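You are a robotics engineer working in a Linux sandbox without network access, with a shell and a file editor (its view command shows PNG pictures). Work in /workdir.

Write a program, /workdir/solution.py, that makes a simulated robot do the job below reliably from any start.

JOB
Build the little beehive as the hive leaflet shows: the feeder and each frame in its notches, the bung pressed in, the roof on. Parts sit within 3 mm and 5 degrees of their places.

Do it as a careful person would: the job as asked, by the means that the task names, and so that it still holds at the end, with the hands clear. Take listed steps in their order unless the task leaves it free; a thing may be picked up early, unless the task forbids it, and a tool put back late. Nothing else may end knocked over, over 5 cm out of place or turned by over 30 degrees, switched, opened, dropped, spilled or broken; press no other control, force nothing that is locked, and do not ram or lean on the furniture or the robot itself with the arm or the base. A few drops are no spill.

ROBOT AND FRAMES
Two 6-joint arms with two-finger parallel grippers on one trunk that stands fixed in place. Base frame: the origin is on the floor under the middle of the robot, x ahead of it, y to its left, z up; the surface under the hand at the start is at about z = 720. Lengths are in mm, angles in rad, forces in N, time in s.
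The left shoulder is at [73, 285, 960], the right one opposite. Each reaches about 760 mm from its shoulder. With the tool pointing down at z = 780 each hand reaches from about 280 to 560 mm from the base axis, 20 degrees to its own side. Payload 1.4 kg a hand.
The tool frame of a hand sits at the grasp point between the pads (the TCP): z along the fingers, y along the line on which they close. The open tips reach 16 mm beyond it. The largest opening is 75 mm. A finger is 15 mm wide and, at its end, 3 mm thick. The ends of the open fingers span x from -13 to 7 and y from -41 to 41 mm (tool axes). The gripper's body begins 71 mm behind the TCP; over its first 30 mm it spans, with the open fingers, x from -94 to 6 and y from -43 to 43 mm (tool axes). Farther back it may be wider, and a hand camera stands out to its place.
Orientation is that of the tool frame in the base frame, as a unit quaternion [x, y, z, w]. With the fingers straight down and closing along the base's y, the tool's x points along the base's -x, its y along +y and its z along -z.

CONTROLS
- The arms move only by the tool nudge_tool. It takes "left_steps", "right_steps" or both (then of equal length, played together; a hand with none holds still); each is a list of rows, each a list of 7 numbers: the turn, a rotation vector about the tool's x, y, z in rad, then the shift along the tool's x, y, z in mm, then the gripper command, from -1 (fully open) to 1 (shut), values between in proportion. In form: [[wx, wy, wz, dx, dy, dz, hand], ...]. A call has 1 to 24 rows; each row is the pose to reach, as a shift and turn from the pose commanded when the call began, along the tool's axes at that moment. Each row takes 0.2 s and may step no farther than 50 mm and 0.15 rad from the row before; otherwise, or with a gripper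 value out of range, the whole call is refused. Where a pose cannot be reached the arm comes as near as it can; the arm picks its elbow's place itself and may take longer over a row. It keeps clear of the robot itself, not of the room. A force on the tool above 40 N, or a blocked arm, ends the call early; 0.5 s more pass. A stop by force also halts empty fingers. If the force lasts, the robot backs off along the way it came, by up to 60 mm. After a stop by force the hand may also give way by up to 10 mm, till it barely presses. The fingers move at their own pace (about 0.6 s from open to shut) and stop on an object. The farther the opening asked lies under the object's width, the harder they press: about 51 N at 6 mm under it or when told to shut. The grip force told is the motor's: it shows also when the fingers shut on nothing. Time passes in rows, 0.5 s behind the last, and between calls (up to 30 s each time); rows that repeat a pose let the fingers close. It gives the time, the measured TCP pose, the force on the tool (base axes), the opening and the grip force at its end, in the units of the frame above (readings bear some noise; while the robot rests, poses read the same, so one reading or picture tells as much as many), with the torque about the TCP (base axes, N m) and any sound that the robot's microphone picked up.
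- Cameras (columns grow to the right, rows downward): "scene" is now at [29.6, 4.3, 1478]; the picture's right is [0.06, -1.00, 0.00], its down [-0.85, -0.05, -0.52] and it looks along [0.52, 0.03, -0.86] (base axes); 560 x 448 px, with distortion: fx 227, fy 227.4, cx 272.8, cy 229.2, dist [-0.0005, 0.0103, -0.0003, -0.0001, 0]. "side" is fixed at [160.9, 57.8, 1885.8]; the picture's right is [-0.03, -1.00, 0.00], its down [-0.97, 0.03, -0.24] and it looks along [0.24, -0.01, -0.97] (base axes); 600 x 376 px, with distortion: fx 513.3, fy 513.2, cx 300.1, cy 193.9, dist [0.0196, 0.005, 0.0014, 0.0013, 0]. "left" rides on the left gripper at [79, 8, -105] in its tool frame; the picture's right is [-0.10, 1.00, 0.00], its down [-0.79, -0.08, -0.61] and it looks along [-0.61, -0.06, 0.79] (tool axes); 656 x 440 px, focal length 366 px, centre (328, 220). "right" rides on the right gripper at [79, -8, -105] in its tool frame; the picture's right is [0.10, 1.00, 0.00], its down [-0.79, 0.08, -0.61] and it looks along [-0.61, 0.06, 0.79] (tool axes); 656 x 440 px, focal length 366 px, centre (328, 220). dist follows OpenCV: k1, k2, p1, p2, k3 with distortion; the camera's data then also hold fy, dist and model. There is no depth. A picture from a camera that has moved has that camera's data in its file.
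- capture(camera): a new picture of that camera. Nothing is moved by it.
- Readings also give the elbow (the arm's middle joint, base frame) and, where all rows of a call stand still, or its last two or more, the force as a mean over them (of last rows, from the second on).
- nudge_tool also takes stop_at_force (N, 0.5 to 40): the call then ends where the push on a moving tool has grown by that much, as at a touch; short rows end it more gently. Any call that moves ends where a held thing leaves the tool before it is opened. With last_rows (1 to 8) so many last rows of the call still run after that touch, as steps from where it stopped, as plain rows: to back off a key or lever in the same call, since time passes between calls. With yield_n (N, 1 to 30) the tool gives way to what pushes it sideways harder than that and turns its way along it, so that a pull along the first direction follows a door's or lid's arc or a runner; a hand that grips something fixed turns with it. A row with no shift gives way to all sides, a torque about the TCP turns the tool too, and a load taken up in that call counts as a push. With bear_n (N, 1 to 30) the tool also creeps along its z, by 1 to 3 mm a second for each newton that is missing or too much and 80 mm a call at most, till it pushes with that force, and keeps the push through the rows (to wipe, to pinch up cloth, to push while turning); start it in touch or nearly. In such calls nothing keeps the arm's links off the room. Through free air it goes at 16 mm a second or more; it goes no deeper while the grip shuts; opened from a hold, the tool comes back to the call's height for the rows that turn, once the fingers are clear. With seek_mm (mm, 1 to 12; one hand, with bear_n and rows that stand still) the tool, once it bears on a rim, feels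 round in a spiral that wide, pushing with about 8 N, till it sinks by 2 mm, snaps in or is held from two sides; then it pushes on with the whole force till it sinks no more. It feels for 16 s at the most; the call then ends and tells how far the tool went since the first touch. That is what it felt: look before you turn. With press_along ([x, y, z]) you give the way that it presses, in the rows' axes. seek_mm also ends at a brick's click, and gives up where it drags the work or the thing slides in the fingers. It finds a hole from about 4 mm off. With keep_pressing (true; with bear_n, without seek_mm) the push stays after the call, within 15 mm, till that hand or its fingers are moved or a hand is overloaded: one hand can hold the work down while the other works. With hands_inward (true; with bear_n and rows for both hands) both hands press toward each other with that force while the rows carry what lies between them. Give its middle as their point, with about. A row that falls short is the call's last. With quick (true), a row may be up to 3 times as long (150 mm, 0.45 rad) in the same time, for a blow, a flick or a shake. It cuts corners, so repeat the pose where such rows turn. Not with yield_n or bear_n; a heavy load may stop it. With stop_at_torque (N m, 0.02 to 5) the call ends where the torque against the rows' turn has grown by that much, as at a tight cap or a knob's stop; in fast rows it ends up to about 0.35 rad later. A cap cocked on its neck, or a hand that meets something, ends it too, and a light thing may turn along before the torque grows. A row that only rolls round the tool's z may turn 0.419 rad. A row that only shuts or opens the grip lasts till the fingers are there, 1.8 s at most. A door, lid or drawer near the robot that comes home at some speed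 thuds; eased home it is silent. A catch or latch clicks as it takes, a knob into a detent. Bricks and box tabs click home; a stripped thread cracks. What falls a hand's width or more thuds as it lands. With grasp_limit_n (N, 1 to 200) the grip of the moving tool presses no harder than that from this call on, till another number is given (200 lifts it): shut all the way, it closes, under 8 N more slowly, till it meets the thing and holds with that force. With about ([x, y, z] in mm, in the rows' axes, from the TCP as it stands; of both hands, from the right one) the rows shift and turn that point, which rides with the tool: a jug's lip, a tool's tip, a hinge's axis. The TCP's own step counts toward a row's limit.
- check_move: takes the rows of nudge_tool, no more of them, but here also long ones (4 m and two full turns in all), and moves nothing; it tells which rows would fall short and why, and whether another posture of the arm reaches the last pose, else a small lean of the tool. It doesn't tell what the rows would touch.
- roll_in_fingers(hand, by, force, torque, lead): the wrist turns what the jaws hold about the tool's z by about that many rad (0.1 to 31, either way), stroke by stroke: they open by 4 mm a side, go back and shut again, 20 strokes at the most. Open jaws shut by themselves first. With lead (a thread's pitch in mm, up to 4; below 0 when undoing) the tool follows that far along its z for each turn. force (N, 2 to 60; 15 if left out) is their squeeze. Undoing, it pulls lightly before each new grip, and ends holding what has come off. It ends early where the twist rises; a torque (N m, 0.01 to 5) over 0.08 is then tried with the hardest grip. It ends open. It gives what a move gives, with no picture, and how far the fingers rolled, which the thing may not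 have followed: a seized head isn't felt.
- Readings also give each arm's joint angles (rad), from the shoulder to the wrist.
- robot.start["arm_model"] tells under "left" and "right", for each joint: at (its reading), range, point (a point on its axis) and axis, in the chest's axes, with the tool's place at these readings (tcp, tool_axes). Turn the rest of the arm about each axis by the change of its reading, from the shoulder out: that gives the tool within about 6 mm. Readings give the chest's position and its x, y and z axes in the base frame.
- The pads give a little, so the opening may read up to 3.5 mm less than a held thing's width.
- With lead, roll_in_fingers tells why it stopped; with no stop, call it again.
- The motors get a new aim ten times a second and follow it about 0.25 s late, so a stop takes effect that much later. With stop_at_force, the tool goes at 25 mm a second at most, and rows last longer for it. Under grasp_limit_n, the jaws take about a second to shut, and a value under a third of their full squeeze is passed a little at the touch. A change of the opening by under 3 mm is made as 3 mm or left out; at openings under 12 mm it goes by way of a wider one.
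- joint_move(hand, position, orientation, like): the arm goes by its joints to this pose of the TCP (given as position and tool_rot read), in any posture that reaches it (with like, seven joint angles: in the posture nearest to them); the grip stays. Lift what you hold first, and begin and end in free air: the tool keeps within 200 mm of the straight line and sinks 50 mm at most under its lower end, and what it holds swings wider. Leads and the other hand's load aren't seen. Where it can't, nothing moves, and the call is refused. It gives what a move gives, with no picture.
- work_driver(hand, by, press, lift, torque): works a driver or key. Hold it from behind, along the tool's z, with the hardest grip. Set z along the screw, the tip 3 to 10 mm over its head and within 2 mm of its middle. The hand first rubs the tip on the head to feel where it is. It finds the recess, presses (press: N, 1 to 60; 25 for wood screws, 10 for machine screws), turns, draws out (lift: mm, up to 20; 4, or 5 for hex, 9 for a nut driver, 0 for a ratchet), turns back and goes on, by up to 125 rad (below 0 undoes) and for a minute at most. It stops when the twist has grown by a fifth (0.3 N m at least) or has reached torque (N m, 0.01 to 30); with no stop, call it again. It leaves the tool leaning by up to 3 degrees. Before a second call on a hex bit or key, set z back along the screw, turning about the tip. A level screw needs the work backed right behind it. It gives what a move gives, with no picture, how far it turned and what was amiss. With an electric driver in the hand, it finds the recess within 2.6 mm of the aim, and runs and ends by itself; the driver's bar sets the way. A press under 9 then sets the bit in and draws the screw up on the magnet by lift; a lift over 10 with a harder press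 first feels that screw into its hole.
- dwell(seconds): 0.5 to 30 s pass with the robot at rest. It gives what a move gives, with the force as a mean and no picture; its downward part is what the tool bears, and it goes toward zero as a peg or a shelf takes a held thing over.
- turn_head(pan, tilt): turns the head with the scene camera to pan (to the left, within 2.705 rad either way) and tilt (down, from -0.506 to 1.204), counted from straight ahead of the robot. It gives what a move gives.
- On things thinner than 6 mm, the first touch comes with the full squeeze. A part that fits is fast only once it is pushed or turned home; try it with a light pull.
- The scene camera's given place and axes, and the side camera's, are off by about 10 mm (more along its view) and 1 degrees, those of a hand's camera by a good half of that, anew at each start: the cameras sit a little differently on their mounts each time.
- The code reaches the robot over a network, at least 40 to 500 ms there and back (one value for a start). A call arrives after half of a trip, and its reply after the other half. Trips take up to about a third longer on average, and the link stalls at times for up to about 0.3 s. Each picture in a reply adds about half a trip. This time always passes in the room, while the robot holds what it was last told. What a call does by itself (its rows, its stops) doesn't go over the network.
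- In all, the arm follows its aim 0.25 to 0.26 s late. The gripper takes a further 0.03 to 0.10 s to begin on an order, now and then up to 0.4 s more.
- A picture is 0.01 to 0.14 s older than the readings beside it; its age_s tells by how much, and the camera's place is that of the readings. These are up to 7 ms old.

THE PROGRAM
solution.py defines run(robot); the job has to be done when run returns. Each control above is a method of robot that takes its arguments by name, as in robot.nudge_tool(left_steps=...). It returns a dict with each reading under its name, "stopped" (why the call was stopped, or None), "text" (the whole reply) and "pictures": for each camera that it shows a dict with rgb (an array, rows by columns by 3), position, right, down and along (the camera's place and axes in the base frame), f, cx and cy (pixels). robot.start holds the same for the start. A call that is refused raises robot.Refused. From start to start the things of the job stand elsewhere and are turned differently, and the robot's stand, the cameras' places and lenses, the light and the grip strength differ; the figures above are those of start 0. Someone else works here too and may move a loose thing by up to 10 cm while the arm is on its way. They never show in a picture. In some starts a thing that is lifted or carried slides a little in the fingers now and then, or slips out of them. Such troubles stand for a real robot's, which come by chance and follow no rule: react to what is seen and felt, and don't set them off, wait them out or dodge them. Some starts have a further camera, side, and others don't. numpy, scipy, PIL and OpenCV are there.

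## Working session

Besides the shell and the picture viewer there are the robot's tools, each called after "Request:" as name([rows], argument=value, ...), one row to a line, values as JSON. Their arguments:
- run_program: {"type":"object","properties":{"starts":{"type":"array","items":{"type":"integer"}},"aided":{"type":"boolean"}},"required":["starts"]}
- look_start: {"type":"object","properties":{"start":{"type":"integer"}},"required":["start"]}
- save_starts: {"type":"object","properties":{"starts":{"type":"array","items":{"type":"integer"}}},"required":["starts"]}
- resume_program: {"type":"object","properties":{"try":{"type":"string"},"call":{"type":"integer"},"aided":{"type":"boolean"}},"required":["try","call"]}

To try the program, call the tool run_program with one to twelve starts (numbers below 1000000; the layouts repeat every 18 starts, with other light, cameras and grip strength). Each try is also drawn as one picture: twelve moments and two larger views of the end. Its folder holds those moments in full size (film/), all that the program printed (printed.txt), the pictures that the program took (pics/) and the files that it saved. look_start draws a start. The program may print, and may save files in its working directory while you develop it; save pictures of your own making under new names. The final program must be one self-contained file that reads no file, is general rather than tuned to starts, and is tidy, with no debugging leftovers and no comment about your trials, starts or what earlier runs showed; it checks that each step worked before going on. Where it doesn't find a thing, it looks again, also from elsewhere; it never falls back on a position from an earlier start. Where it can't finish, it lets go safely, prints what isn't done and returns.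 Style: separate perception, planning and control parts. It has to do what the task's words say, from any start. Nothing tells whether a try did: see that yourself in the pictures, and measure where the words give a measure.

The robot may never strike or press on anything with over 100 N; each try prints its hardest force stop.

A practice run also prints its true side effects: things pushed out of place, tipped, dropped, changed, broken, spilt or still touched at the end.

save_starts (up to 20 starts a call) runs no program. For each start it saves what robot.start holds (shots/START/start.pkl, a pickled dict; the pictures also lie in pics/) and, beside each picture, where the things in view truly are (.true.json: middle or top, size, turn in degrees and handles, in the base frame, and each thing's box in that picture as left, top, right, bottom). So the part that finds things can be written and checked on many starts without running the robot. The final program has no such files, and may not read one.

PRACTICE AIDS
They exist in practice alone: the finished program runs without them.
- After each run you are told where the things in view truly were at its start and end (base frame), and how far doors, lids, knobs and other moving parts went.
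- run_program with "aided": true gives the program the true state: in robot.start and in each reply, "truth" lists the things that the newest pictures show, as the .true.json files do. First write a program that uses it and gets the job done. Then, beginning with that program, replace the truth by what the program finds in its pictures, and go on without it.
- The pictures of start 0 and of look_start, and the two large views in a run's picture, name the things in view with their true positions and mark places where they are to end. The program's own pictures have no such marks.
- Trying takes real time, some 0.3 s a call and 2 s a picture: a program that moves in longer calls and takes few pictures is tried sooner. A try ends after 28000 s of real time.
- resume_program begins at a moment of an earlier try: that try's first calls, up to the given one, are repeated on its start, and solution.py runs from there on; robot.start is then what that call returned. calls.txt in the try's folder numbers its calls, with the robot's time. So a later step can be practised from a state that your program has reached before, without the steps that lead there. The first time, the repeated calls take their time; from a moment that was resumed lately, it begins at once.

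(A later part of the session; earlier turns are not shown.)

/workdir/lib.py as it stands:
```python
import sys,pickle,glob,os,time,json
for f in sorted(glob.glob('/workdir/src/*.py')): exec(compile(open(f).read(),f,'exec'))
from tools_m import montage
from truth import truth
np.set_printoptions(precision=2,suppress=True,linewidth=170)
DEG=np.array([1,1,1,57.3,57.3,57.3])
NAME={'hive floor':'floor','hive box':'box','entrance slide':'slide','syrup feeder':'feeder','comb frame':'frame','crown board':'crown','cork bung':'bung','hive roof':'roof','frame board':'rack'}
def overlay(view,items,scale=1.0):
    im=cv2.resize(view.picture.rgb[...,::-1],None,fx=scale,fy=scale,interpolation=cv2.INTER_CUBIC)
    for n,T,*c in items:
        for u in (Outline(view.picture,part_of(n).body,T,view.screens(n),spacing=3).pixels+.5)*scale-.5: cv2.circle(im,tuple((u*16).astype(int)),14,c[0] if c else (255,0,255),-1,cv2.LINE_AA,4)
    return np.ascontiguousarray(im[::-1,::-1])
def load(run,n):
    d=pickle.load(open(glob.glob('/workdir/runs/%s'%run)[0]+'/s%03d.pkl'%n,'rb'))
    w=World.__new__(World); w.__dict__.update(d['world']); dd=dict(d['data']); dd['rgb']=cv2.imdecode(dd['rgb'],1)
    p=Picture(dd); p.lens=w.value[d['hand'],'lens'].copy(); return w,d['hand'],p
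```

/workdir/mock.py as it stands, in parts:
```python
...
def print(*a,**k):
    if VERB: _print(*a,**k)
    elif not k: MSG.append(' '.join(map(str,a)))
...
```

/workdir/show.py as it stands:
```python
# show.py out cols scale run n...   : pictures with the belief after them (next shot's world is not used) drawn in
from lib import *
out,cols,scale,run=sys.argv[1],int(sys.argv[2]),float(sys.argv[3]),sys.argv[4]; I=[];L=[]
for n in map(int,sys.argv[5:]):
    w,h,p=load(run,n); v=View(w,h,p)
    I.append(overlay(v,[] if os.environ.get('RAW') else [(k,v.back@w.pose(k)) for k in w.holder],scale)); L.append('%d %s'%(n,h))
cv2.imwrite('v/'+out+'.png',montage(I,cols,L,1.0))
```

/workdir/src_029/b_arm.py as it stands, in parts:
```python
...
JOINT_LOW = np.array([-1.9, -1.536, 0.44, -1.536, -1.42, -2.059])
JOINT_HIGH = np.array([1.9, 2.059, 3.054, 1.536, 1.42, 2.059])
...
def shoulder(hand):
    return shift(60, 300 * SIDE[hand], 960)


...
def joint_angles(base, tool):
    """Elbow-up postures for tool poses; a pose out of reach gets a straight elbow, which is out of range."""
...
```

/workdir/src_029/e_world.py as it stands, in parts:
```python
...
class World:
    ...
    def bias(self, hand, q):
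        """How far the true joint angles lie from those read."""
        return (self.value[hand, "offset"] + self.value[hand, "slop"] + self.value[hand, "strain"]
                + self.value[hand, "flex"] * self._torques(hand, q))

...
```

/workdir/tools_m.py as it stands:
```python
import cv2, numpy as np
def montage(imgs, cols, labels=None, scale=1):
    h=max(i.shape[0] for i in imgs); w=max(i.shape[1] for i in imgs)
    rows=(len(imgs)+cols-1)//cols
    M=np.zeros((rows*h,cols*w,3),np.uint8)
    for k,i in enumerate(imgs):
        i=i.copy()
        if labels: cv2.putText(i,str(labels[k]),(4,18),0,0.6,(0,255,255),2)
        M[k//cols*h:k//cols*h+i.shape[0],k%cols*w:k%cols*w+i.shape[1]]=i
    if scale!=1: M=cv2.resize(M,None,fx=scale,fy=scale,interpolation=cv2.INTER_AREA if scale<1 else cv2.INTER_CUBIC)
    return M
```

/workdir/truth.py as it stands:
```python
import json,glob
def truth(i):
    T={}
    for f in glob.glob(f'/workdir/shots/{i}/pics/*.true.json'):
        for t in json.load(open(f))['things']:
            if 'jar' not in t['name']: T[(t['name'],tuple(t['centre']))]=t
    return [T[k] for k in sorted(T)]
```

View /workdir/v/out.png

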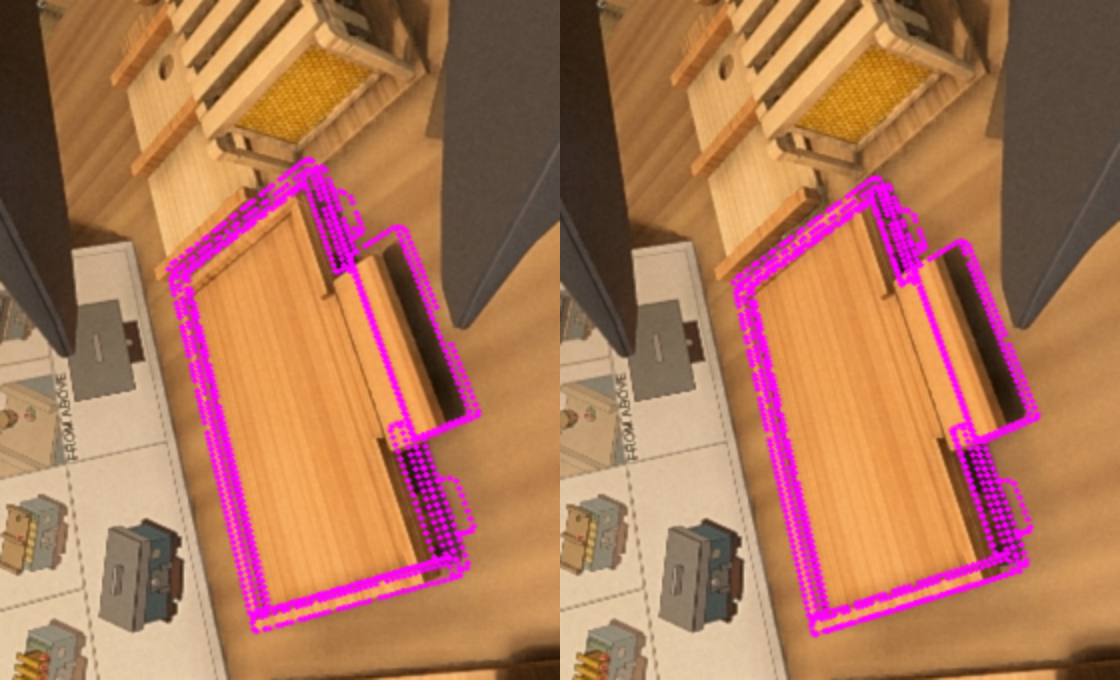

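```bash
cd /workdir; export OMP_NUM_THREADS=1 OPENBLAS_NUM_THREADS=1; RAW=1 python show.py out 2 1 029_start69 8 9 22 23
```

```text
(no output)
```

View /workdir/v/out.png

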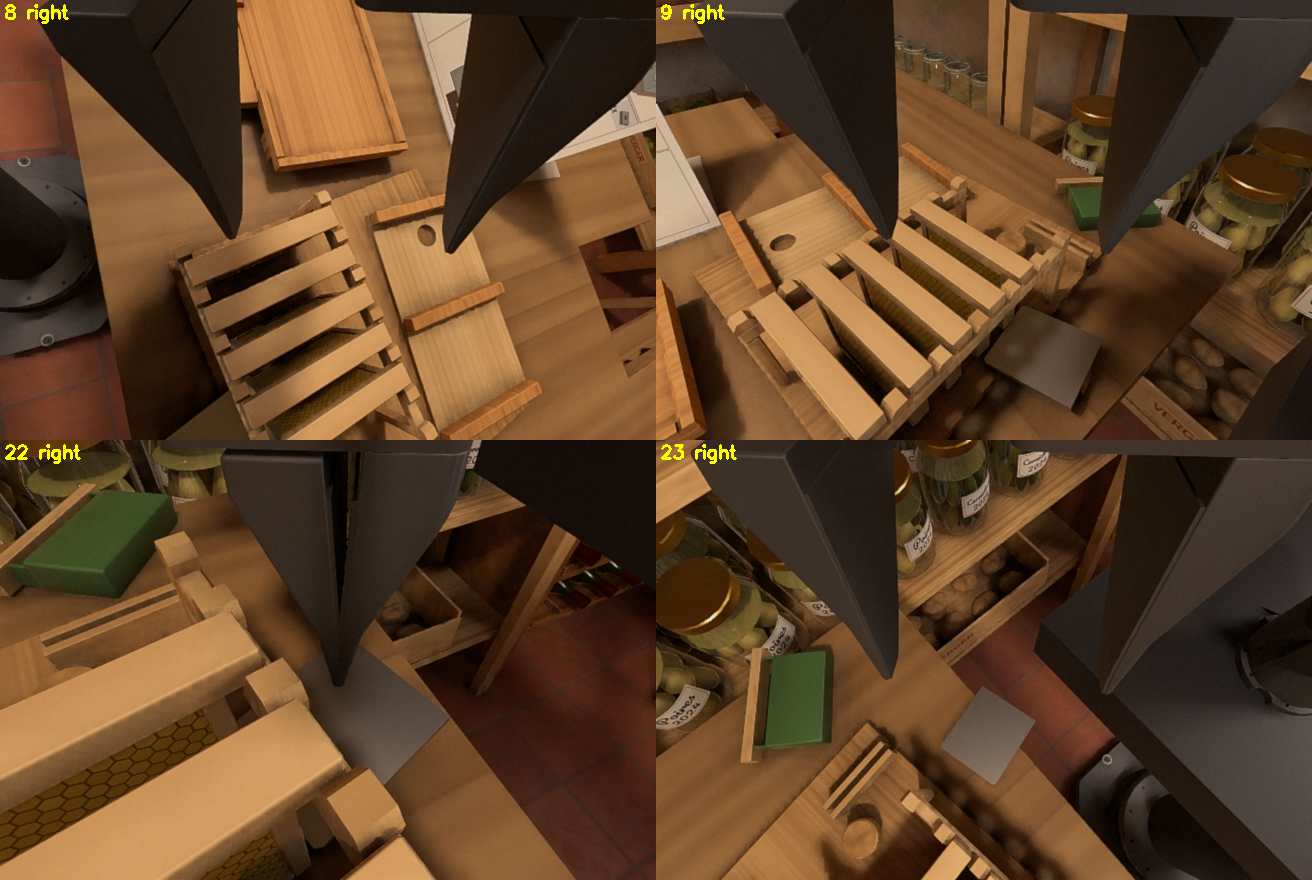

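```bash
cd /workdir; awk '/PLAN feeder/{f=1} f' runs/029_start60/log.txt | cut -c1-170 | head -48; awk '$1>=112 && $1<=126' runs/029_start60/trace.txt | cut -c1-170
```

```text
PLAN feeder ['r w18 t29 a0 @[0. 0. 0.]']
  go left [ 184.3  504.6 1238.6] call 104
  go right [ 597.7 -180.3  854.7] call 106
shot 35 right call 107 t 217 real 957 cpu 84 mem 546
   see feeder True 0.81 n210 [-0.7 -1.7  1.7  0.1 -0.5  0.2]
  line_up [ 2.  -1.4] call 108
  line_up [ 0.5 -1.3] call 111
  fingers right 0 17.3 56.5 [3.9, 1.9, 0.0]
shot 36 right call 114 t 225 real 988 cpu 85 mem 546
   see feeder True 0.74/0.74/0.71 n125 [-3.5  0.4  1.  -0.5  0.1  0.2]
PLAN feeder ['r w18 t28 a0 @[ 3. -0. -2.]']
  go right [546.4 -47.8 940.5] call 116
  go left [403.5  82.4 946.8] call 117
shot 37 right call 118 t 234 real 1036 cpu 86 mem 546
   see box True 0.77/0.80 n357 [ 7.6  4.3  2.2  0.2 -0.5  0.4]
   see feeder True 0.71/0.71/0.72 n123 [-1.1  0.1  0.1 -0.5 -1.   0.1]
shot 38 left call 119 t 234 real 1045 cpu 87 mem 546
   see box True 0.80 n589 [-2.7 -2.5 -0.1  0.1  0.2 -0.2]
   see feeder True 0.76/0.76/0.77/0.76 n178 [ 4.   1.6  0.6  0.1  1.3 -0. ]
PRINT Trouble: something holds the right hand back.
  fingers right 0 17.3 55.5 [-2.7, -1.6, 0.8]
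  misfit feeder [10.  85.5  0.2] sd [0.6 0.5 0.4 0.3 0.3 0.3] [ -7.4 -89.5 175. ]
  NOTE 122 stopped in row 4 (right hand): the force on the tool passed its limit at 40 N (the readings are from after the stop); the commande [] [0.3, -0.3, 0.5] [-2.5, -
PRINT Trouble: the right arm was stopped in row 4 (right hand): the force on the tool passed its limit at 40 N (the readings are from after the stop); the commanded pose 
  fingers right 0 17.3 56.8 [-7.9, -4.2, -4.7]
  misfit feeder [ 5.3 86.8  1.2] sd [0.6 0.5 0.4 0.3 0.3 0.3] [ -3.7 -87.8 177.4]
  go left [ 183.   507.9 1236.6] call 125
PLAN feeder ['r w18 t28 a0 @[ 1. -1. -2.]', 'r w18 t29 a0 @[0. 0. 0.]']
PRINT Trouble: the right arm fell short on its route.
  fingers right 0 17.3 56.4 [7.0, 5.5, 2.5]
  misfit feeder [123.4  98.7  29. ] sd [0.9 1.3 1.5 0.3 0.4 0.3] [-77.4   9.5 189.9]
PLAN feeder ['r w18 t28 a0 @[ 1. -1. -2.]', 'r w18 t29 a0 @[0. 0. 0.]']
  go right [386.4 118.9 820.5] call 130
shot 39 right call 131 t 258 real 1163 cpu 92 mem 546
   see feeder True 0.77/0.76/0.76 n120 [-3.1 -0.  -0.4 -0.1 -1.8 -0.1]
  bear -0.15 [383.  111.7 796.2] [2.2, 3.5, -0.5] call 134
  bear 0.0 [382.5 110.9 795.8] [-0.4, 0.1, -1.1] call 135
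  fingers right 27 27.2 0.1 [1.5, 1.7, 0.0]
  misfit feeder [234.9 -50.9  59.6] sd [2.6 2.7 2.6 2.  2.  2. ] [-170.8   76.6   40.7]
PLAN feeder ['r w18 t29 a0 @[0. 0. 0.]']
  go right [372.1  91.4 850.3] call 138
shot 40 right call 139 t 267 real 1200 cpu 93 mem 546
   see box True 0.69/0.71 n245 [-0.7 -1.  -3.7 -0.1  0.3 -0.2]
   see feeder True 0.77/0.80 n158 [ 0.5  1.  -2.5 -0.5  0.5  0.2]
  line_up [2.  0.5] call 140
  line_up [1.9 1.3] call 141
  fingers right 0 17.3 56.4 [-0.2, -0.9, 0.2]
shot 41 right call 144 t 273 real 1225 cpu 93 mem 546
112 r 3 t223.6 [ 636.5 -175.2  815.8] lead [ 1.1 -2.6  5.5] [ 0.  -0.5  0.2] F [3.9 1.9 0. ] w 17.3 56.5 
113 r 2 t224.6 [ 636.7 -174.3  841.4] lead [ 1.4 -2.1  1.5] [-0.1 -0.4 -0.2] F [-4.4 -1.1 -2.2] w 17.3 55.7 
115 r 10 t228.1 [ 603.7  -96.2 1007.9] lead [1.3 2.9 7.5] [ 0.4 -1.2  0.2] F [-0.7 -0.8 -1.8] w 17.3 56.0 
116 r 4 t229.6 [554.4 -24.3 951.4] lead [0.7 1.4 3.6] [ 0.1 -0.6  0.4] F [-9.2 -6.9 -3.9] w 17.3 56.1 
117 l 18 t234.5 [415.8  91.7 946.7] lead [ 0.1 -0.7 -3.9] [-0.   0.6 -0.2] F [ 0.6 -0.1  1.3] w 74.9 0.0 
120 r 3 t237.9 [552.6 -25.9 943.1] lead [ -3.2  -4.2 -14. ] [-1.9  2.1  0. ] F [-7.8 -4.5 -0.9] w 17.3 55.6 
121 r 3 t239.1 [552.8 -26.2 943.4] lead [ -3.4  -3.9 -14.3] [-1.9  2.1  0.1] F [-2.7 -1.6  0.8] w 17.3 55.5 
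122 r 7 t240.4 [556.3 -24.8 945.2] lead [0. 0. 0.] [0. 0. 0.] F [-2.5 -1.1 -3.7] w 17.3 56.0 STOP
123 r 3 t241.6 [556.5 -24.6 946.2] lead [-0.2 -0.2 -1. ] [0.  0.2 0. ] F [-7.9 -4.2 -4.7] w 17.3 56.8 
124 r 6 t243.4 [549.8 -28.  943.4] lead [-21.6 -13.5 -49. ] [-4.1  9.3 -0.2] F [-3.9 -2.4  5.9] w 17.3 56.2 
125 l 18 t247.7 [ 184.3  512.6 1241.1] lead [ 3.4 -4.   0.1] [ 0.   0.6 -0.2] F [ 0.7 -0.4 -0.1] w 74.9 0.1 
126 r 6 t251.3 [476.5  69.1 956.6] lead [-0.2  4.6  0.9] [ 1.2 -0.1  0.2] F [7.9 8.1 2.3] w 17.3 55.8 
```

```bash
cd /workdir; export OMP_NUM_THREADS=1 OPENBLAS_NUM_THREADS=1; cat lib.py | head -40; cat > t_.py <<'E'
from lib import *
import pickle
np.set_printoptions(precision=2,suppress=True,linewidth=200)
C=pickle.load(open('runs/029_start60/calls.pkl','rb'))
for c in C:
    if 115<=c[0]<=124 or 360<=c[0]<=366:
        print(c[0],c[1],'cmd',joint_angles(shoulder(c[1]),c[2]),'meas',joint_angles(shoulder(c[1]),c[3]))
w,h,p=load('029_start60',39)
print(w.value['right','offset'],w.bias('right',w.reading['right']), w.value['right','base'][:3,3])
print(JOINT_LOW,JOINT_HIGH)
E
python t_.py
```

```text
import sys,pickle,glob,os,time,json
for f in sorted(glob.glob('/workdir/src/*.py')): exec(compile(open(f).read(),f,'exec'))
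from tools_m import montage
from truth import truth
np.set_printoptions(precision=2,suppress=True,linewidth=170)
DEG=np.array([1,1,1,57.3,57.3,57.3])
NAME={'hive floor':'floor','hive box':'box','entrance slide':'slide','syrup feeder':'feeder','comb frame':'frame','crown board':'crown','cork bung':'bung','hive roof':'roof','frame board':'rack'}
def overlay(view,items,scale=1.0):
    im=cv2.resize(view.picture.rgb[...,::-1],None,fx=scale,fy=scale,interpolation=cv2.INTER_CUBIC)
    for n,T,*c in items:
        for u in (Outline(view.picture,part_of(n).body,T,view.screens(n),spacing=3).pixels+.5)*scale-.5: cv2.circle(im,tuple((u*16).astype(int)),14,c[0] if c else (255,0,255),-1,cv2.LINE_AA,4)
    return np.ascontiguousarray(im[::-1,::-1])
def load(run,n):
    d=pickle.load(open(glob.glob('/workdir/runs/%s'%run)[0]+'/s%03d.pkl'%n,'rb'))
    w=World.__new__(World); w.__dict__.update(d['world']); dd=dict(d['data']); dd['rgb']=cv2.imdecode(dd['rgb'],1)
    p=Picture(dd); p.lens=w.value[d['hand'],'lens'].copy(); return w,d['hand'],p
115 right cmd [ 0.4   0.84  0.62  0.98 -0.29 -0.69] meas [ 0.39  0.85  0.63  0.99 -0.29 -0.69]
116 right cmd [ 0.54  0.97  0.54  1.11 -0.23 -0.55] meas [ 0.54  0.98  0.54  1.11 -0.23 -0.55]
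117 left cmd [-0.38  0.21  1.84  0.51 -0.37  0.09] meas [-0.38  0.2   1.84  0.51 -0.36  0.09]
120 right cmd [ 0.54  1.07  0.44  1.2  -0.24 -0.54] meas [ 0.54  1.02  0.49  1.15 -0.23 -0.55]
121 right cmd [ 0.54  1.07  0.44  1.2  -0.24 -0.54] meas [ 0.54  1.02  0.49  1.16 -0.23 -0.55]
122 right cmd [ 0.53  1.02  0.48  1.15 -0.23 -0.57] meas [ 0.53  1.02  0.48  1.15 -0.23 -0.57]
123 right cmd [ 0.53  1.02  0.48  1.15 -0.23 -0.57] meas [ 0.53  1.02  0.48  1.14 -0.23 -0.57]
124 right cmd [ 0.53  1.12  0.45  1.29 -0.23 -0.57] meas [ 0.54  1.03  0.47  1.19 -0.26 -0.56]
360 left cmd [-0.    0.31  1.74  0.63 -0.78  0.36] meas [ 0.01  0.29  1.75  0.64 -0.78  0.35]
363 right cmd [ 0.68  1.18  0.47  1.11 -0.38 -0.62] meas [ 0.68  1.08  0.45  0.99 -0.41 -0.62]
364 right cmd [ 0.68  1.18  0.47  1.11 -0.38 -0.62] meas [ 0.68  1.08  0.45  0.99 -0.42 -0.62]
365 right cmd [ 0.68  1.09  0.46  0.94 -0.45 -0.63] meas [ 0.68  1.09  0.46  0.94 -0.45 -0.63]
366 right cmd [ 0.68  1.09  0.46  0.94 -0.45 -0.63] meas [ 0.67  1.08  0.46  0.95 -0.45 -0.63]
[-0.01 -0.01  0.    0.08 -0.02  0.06] [-0.01  0.    0.01  0.09 -0.02  0.06] [  63.5  -299.32  951.49]
[-1.9  -1.54  0.44 -1.54 -1.42 -2.06] [1.9  2.06 3.05 1.54 1.42 2.06]
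```

```bash
cd /workdir; awk '/PLAN box/{f=1} /PLAN slide/{f=0} f' runs/029_start66/log.txt | grep -v '^shot' | cut -c1-150 | head -75
```

```text
PLAN box ['l w13 t0 a0 @[60.  0. 68.]']
  go left [304.6 381.3 859.3] call 32
   see floor True 0.77 n182 [-5.1 -1.4 -0.3  0.2 -0.2 -0.2]
   see box True 0.74/0.70 n483 [ 1.5 -1.1  1.1 -0.2 -0.   0.8]
  line_up [1.5 1.2] call 34
  line_up [1.1 0. ] call 37
  fingers left 0 13.8 58.3 [-0.6, -0.4, 0.9]
   see box True 0.72/0.72/0.71 n266 [ 0.2  1.5  0.5  0.  -0.1  0.2]
PLAN box ['l w13 t0 a0 @[60. -2. 66.]']
  go left [472.6  52.5 856.1] call 42
  go right [ 324.  -113.5  910.8] call 43
   see floor True 0.73/0.64 n102 [-0.1 -1.3  2.9 -0.1 -0.2  0. ]
   see box True 0.71/0.71/0.71 n267 [ 0.2  0.2 -0.  -0.  -0.1 -0.1]
   see floor True 0.78 n481 [-1.2  0.3 -0.  -0.1  0.1  0.2]
   see box True 0.70/0.70/0.70/0.70 n608 [ 0.8  2.3 -0.4 -0.3 -0.5 -0.1]
  line_up [0.7 0.9] call 46
   see floor True 0.73/0.58 n24 [ 0.6 -0.1  0.1 -0.  -0.1  0. ]
   see box True 0.71/0.71/0.71 n268 [-0.4 -0.9  0.3  0.2  0.2  0.1]
   see floor True 0.79 n466 [-0.4  0.1  0.1 -0.   0.   0.1]
   see box True 0.68/0.68/0.69/0.69 n619 [-0.4  0.9 -0.2 -0.2 -0.1 -0.1]
  line_up [ 1.2 -0.6] call 52
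  feel False [1.3 7.2] [-1.6, -0.3, -0.8] call 53
   see floor True 0.81 n48 [ 0.2 -0.   0.   0.  -0.  -0. ]
   see box True 0.71/0.71/0.71 n267 [ 0.  -0.7  0.1  0.1  0.1  0.1]
   see floor True 0.79 n465 [-0.1 -0.3  0.3 -0.   0.1  0. ]
   see box True 0.71/0.72/0.72/0.72 n613 [ 0.4  0.  -0.6 -0.2 -0.2 -0. ]
  line_up [ 0.8 -1.9] call 58
  feel False [1.2 7.2] [1.7, -1.3, 0.9] call 59
   see floor True 0.58/0.81 n23 [-0.1 -0.1 -0.1  0.   0.  -0.1]
   see box True 0.70/0.70/0.71 n266 [-0.2 -0.1  0.4  0.1  0.1 -0. ]
   see floor True 0.77/0.78 n466 [-0.2  0.   0.  -0.   0.1  0. ]
   see box True 0.67/0.68/0.68/0.68 n620 [ 0.1  0.8 -0.3 -0.2 -0.1 -0. ]
  line_up [1.2 0.7] call 62
  feel False [1.8 7.4] [-2.4, 0.2, 0.2] call 63
   see floor True 0.86 n35 [ 0.3 -0.8  0.4 -0.2 -0.   0.1]
   see box True 0.73/0.73/0.73 n265 [-0.2 -0.1  0.1  0.3  0.1  0.1]
   see floor True 0.79 n467 [-0.3  0.1 -0.3 -0.   0.1  0.1]
   see box True 0.70/0.70/0.70/0.70 n619 [ 0.1 -1.  -0.1 -0.5 -0.3 -0.1]
  line_up [0.6 1.1] call 67
  feel False [3.8 7.1] [2.6, -2.3, 0.3] call 68
   see floor False 0.40/0.00 n22 [ 0.5 -0.1  0.  -0.  -0.1  0. ]
   see box True 0.69/0.69/0.69 n265 [-0.2  0.7  0.2  0.5  0.2  0.1]
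   see floor True 0.79 n473 [ 0.1  0.  -0.3 -0.1  0.  -0. ]
   see box True 0.70/0.70/0.69/0.69 n623 [-0.8 -1.7 -1.  -0.5 -0.2 -0.2]
  line_up [2.  1.3] call 75
  feel True [1.2 6.1] [2.0, -1.4, 0.9] call 76
  bear -0.15 [471.3  55.  831.2] [3.0, -3.0, 2.4] call 77
   see floor None 0.00 n0 [-6.6 -0.7  0.4 -0.2  1.1  0.1]
   see box True 0.71/0.71/0.71 n260 [0.1 0.7 0.8 0.3 0.2 0.1]
   see floor True 0.79 n451 [ 0.1 -0.  -0.3 -0.1  0.   0. ]
   see box True 0.70/0.70/0.70/0.69 n613 [-0.5 -0.2  0.4 -0.3 -0.1  0. ]
  misfit box [2.4 7.3 0.2] sd [0.4 0.7 0.4 0.2 0.2 0.2] [ 0.3  2.3 36.9]
   see floor True 0.84 n47 [-0.3  0.   0.   0.   0.  -0.1]
   see box True 0.70/0.70/0.71 n265 [0.1 0.7 0.2 0.5 0.1 0. ]
   see floor True 0.79 n451 [ 0.2 -0.2 -0.2 -0.1  0.   0. ]
   see box True 0.69/0.70/0.70/0.70 n603 [ 0.5 -0.3 -0.  -0.4 -0.1  0.1]
  line_up [0.9 0.3] call 85
  feel False [3. 7.] [1.4, 0.5, 0.3] call 86
   see floor True 0.83 n23 [-0.3  0.   0.   0.   0.  -0. ]
   see box True 0.71/0.71/0.71 n266 [-0.2  0.8  0.1  0.5  0.1 -0. ]
   see floor True 0.76/0.77 n465 [ 0.1  0.2 -0.2 -0.   0.   0. ]
   see box True 0.68/0.69/0.71/0.70 n621 [ 0.6 -0.3 -0.1 -0.5 -0.2 -0. ]
  line_up [ 0.2 -0.4] call 89
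  feel False [3.6 7.5] [6.9, -6.6, -0.8] call 90
   see floor True 0.64/0.71 n63 [-0.7 -0.6  6.  -0.2 -0.1 -0.1]
   see box True 0.73/0.73/0.73 n266 [-0.   0.4  0.1  0.4 -0.   0. ]
   see floor True 0.77/0.77 n429 [ 0.1  0.1  0.  -0.   0.   0. ]
   see box True 0.69/0.71/0.71/0.71 n615 [ 0.9 -0.7 -1.3 -0.5 -0.1  0. ]
  line_up [ 0.6 -0.4] call 95
  feel True [1.  6.2] [-4.7, 3.4, -1.6] call 96
  bear -0.15 [470.9  52.2 830.9] [1.0, -1.9, 3.2] call 97
   see floor True 0.72/0.00 n45 [ 2.6  0.3 -0.2  0.1 -0.4 -0.1]
   see box True 0.71/0.71/0.71 n265 [-0.6  0.9  0.8  0.4  0.2 -0.1]
   see floor True 0.78 n441 [ 0.2 -0.  -0.2 -0.   0.   0. ]
   see box True 0.71/0.71/0.71/0.71 n617 [ 0.5 -0.7  0.  -0.2 -0.4 -0.2]
```

View /workdir/runs/029_start66/film.png

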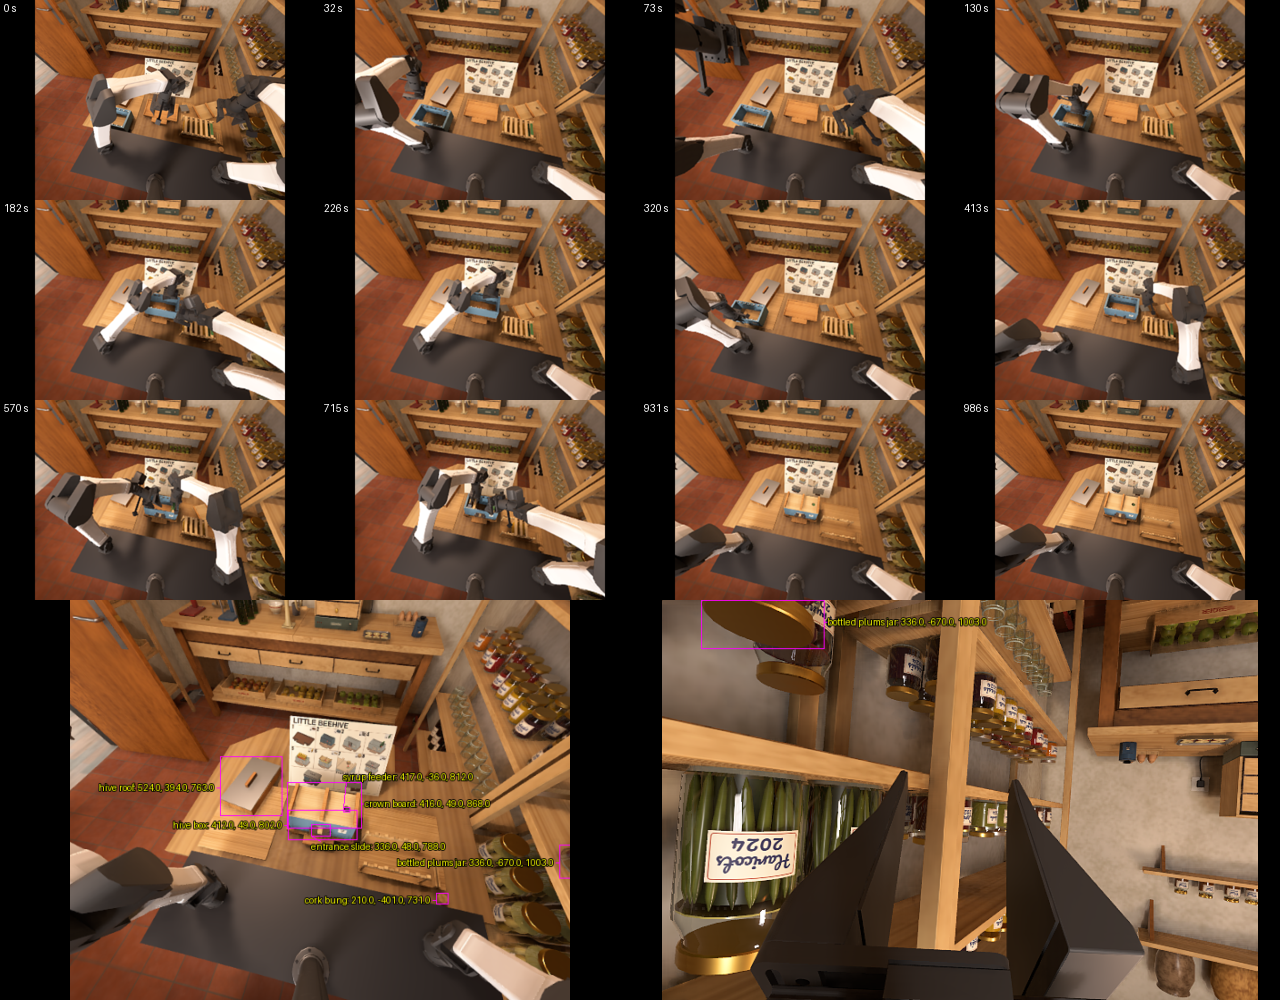

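```bash
cd /workdir; export OMP_NUM_THREADS=1 OPENBLAS_NUM_THREADS=1; grep -n -B3 'misfit box \[2.4' runs/029_start66/log.txt | grep shot; N=$(grep -B3 'misfit box \[2.4' runs/029_start66/log.txt | grep shot | awk '{print $2}' | head -1); python show.py a 1 2 029_start66 $N;  RAW=1 python show.py b 1 2 029_start66 $N; python -c "
import cv2,numpy as np
a=cv2.imread('v/a.png');b=cv2.imread('v/b.png');cv2.imwrite('v/out.png',np.vstack([a[100:800],b[100:800]]))"; awk '/PLAN bung/{f=1} f' runs/029_start66/log.txt | cut -c1-190 | head -40
```

```text
121-shot 29 right call 79 t 190 real 834 cpu 78 mem 493
PLAN bung ['r w31 t20 a0 @[ 0.  0. 20.]']
  go right [ 214.6 -381.   796.4] call 502
shot 155 right call 503 t 918 real 4564 cpu 225 mem 494
   see rack True 0.62/0.69 n255 [ 1.5 -2.1 -3.2 -0.2  0.1 -0.2]
   see bung True 0.80 n115 [-0.5  0.4 -0.6  1.5  0.5 -0.4]
  line_up [0.7 2.3] call 505
PRINT Trouble: the right fingers met something on their way to the bung.
  go left [ 189.9  510.9 1231.4] call 508
  go right [ 269.3 -415.2 1235.5] call 509
  misfit bung [ 425.1 -136.8    1.6] sd [1.6 1.3 1.5 0.6 0.7 2. ] [-212.5 -450.2 -135.9]
PLAN bung ['r w31 t0 a0 @[ 0.  0. 18.]']
  go right [ 213.8 -402.4  798.2] call 510
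shot 156 right call 511 t 935 real 4630 cpu 227 mem 494
   see rack True 0.72/0.72 n312 [-0.5  1.2  1.9  0.2 -0.3  0.2]
   see bung True 0.86 n123 [ 0.3  0.8 -0.1 -0.5 -0.2  0.4]
  line_up [1.4 3.4] call 515
PRINT Trouble: the right fingers met something on their way to the bung.
  go right [ 266.4 -416.5 1236.3] call 518
  misfit bung [ 424.5 -137.     1.3] sd [1.5 0.9 1.4 0.5 0.6 1.7] [-212.2 -450.  -136.3]
PLAN bung ['r w31 t0 a0 @[ 0.  0. 18.]']
  go right [ 215.3 -401.8  797.7] call 519
shot 157 right call 520 t 950 real 4694 cpu 229 mem 494
   see rack True 0.79 n239 [-0.7  0.5  0.3  0.1 -0.1  0.1]
   see bung True 0.87 n124 [-0.5 -0.3 -0.6 -0.   0.3  0. ]
PRINT Trouble: something holds the right hand back.
  go right [ 269.5 -414.7 1235. ] call 522
  misfit bung [ 425.  -137.5    1.3] sd [1.5 0.9 1.4 0.5 0.6 1.5] [-212.7 -450.2 -136.9]
PLAN bung ['r w31 t20 a0 @[ 0.  0. 20.]']
  go right [ 216.  -376.6  796.9] call 523
shot 158 right call 524 t 960 real 4733 cpu 230 mem 494
   see rack True 0.69/0.69 n266 [-0.   1.   0.6 -0.  -0.1  0.2]
   see bung True 0.82 n117 [ 0.4 -0.9  0.6  0.4 -0.3  0.3]
PRINT Trouble: something holds the right hand back.
  go right [ 268.2 -418.5 1235.6] call 526
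  misfit bung [ 425.6 -137.     1.1] sd [1.5 1.1 1.4 0.5 0.6 1.6] [-212.4 -451.  -136.2]
PLAN bung ['r w31 t0 a0 @[ 0.  0. 18.]']
  go right [ 214.6 -403.5  798.7] call 527
shot 159 right call 528 t 970 real 4768 cpu 231 mem 494
   see rack True 0.71/0.70 n299 [ 0.3  0.1  0.3  0.1 -0.1 -0. ]
   see bung True 0.84 n124 [ 0.2  0.9 -0.4 -0.6 -0.1  0.3]
```

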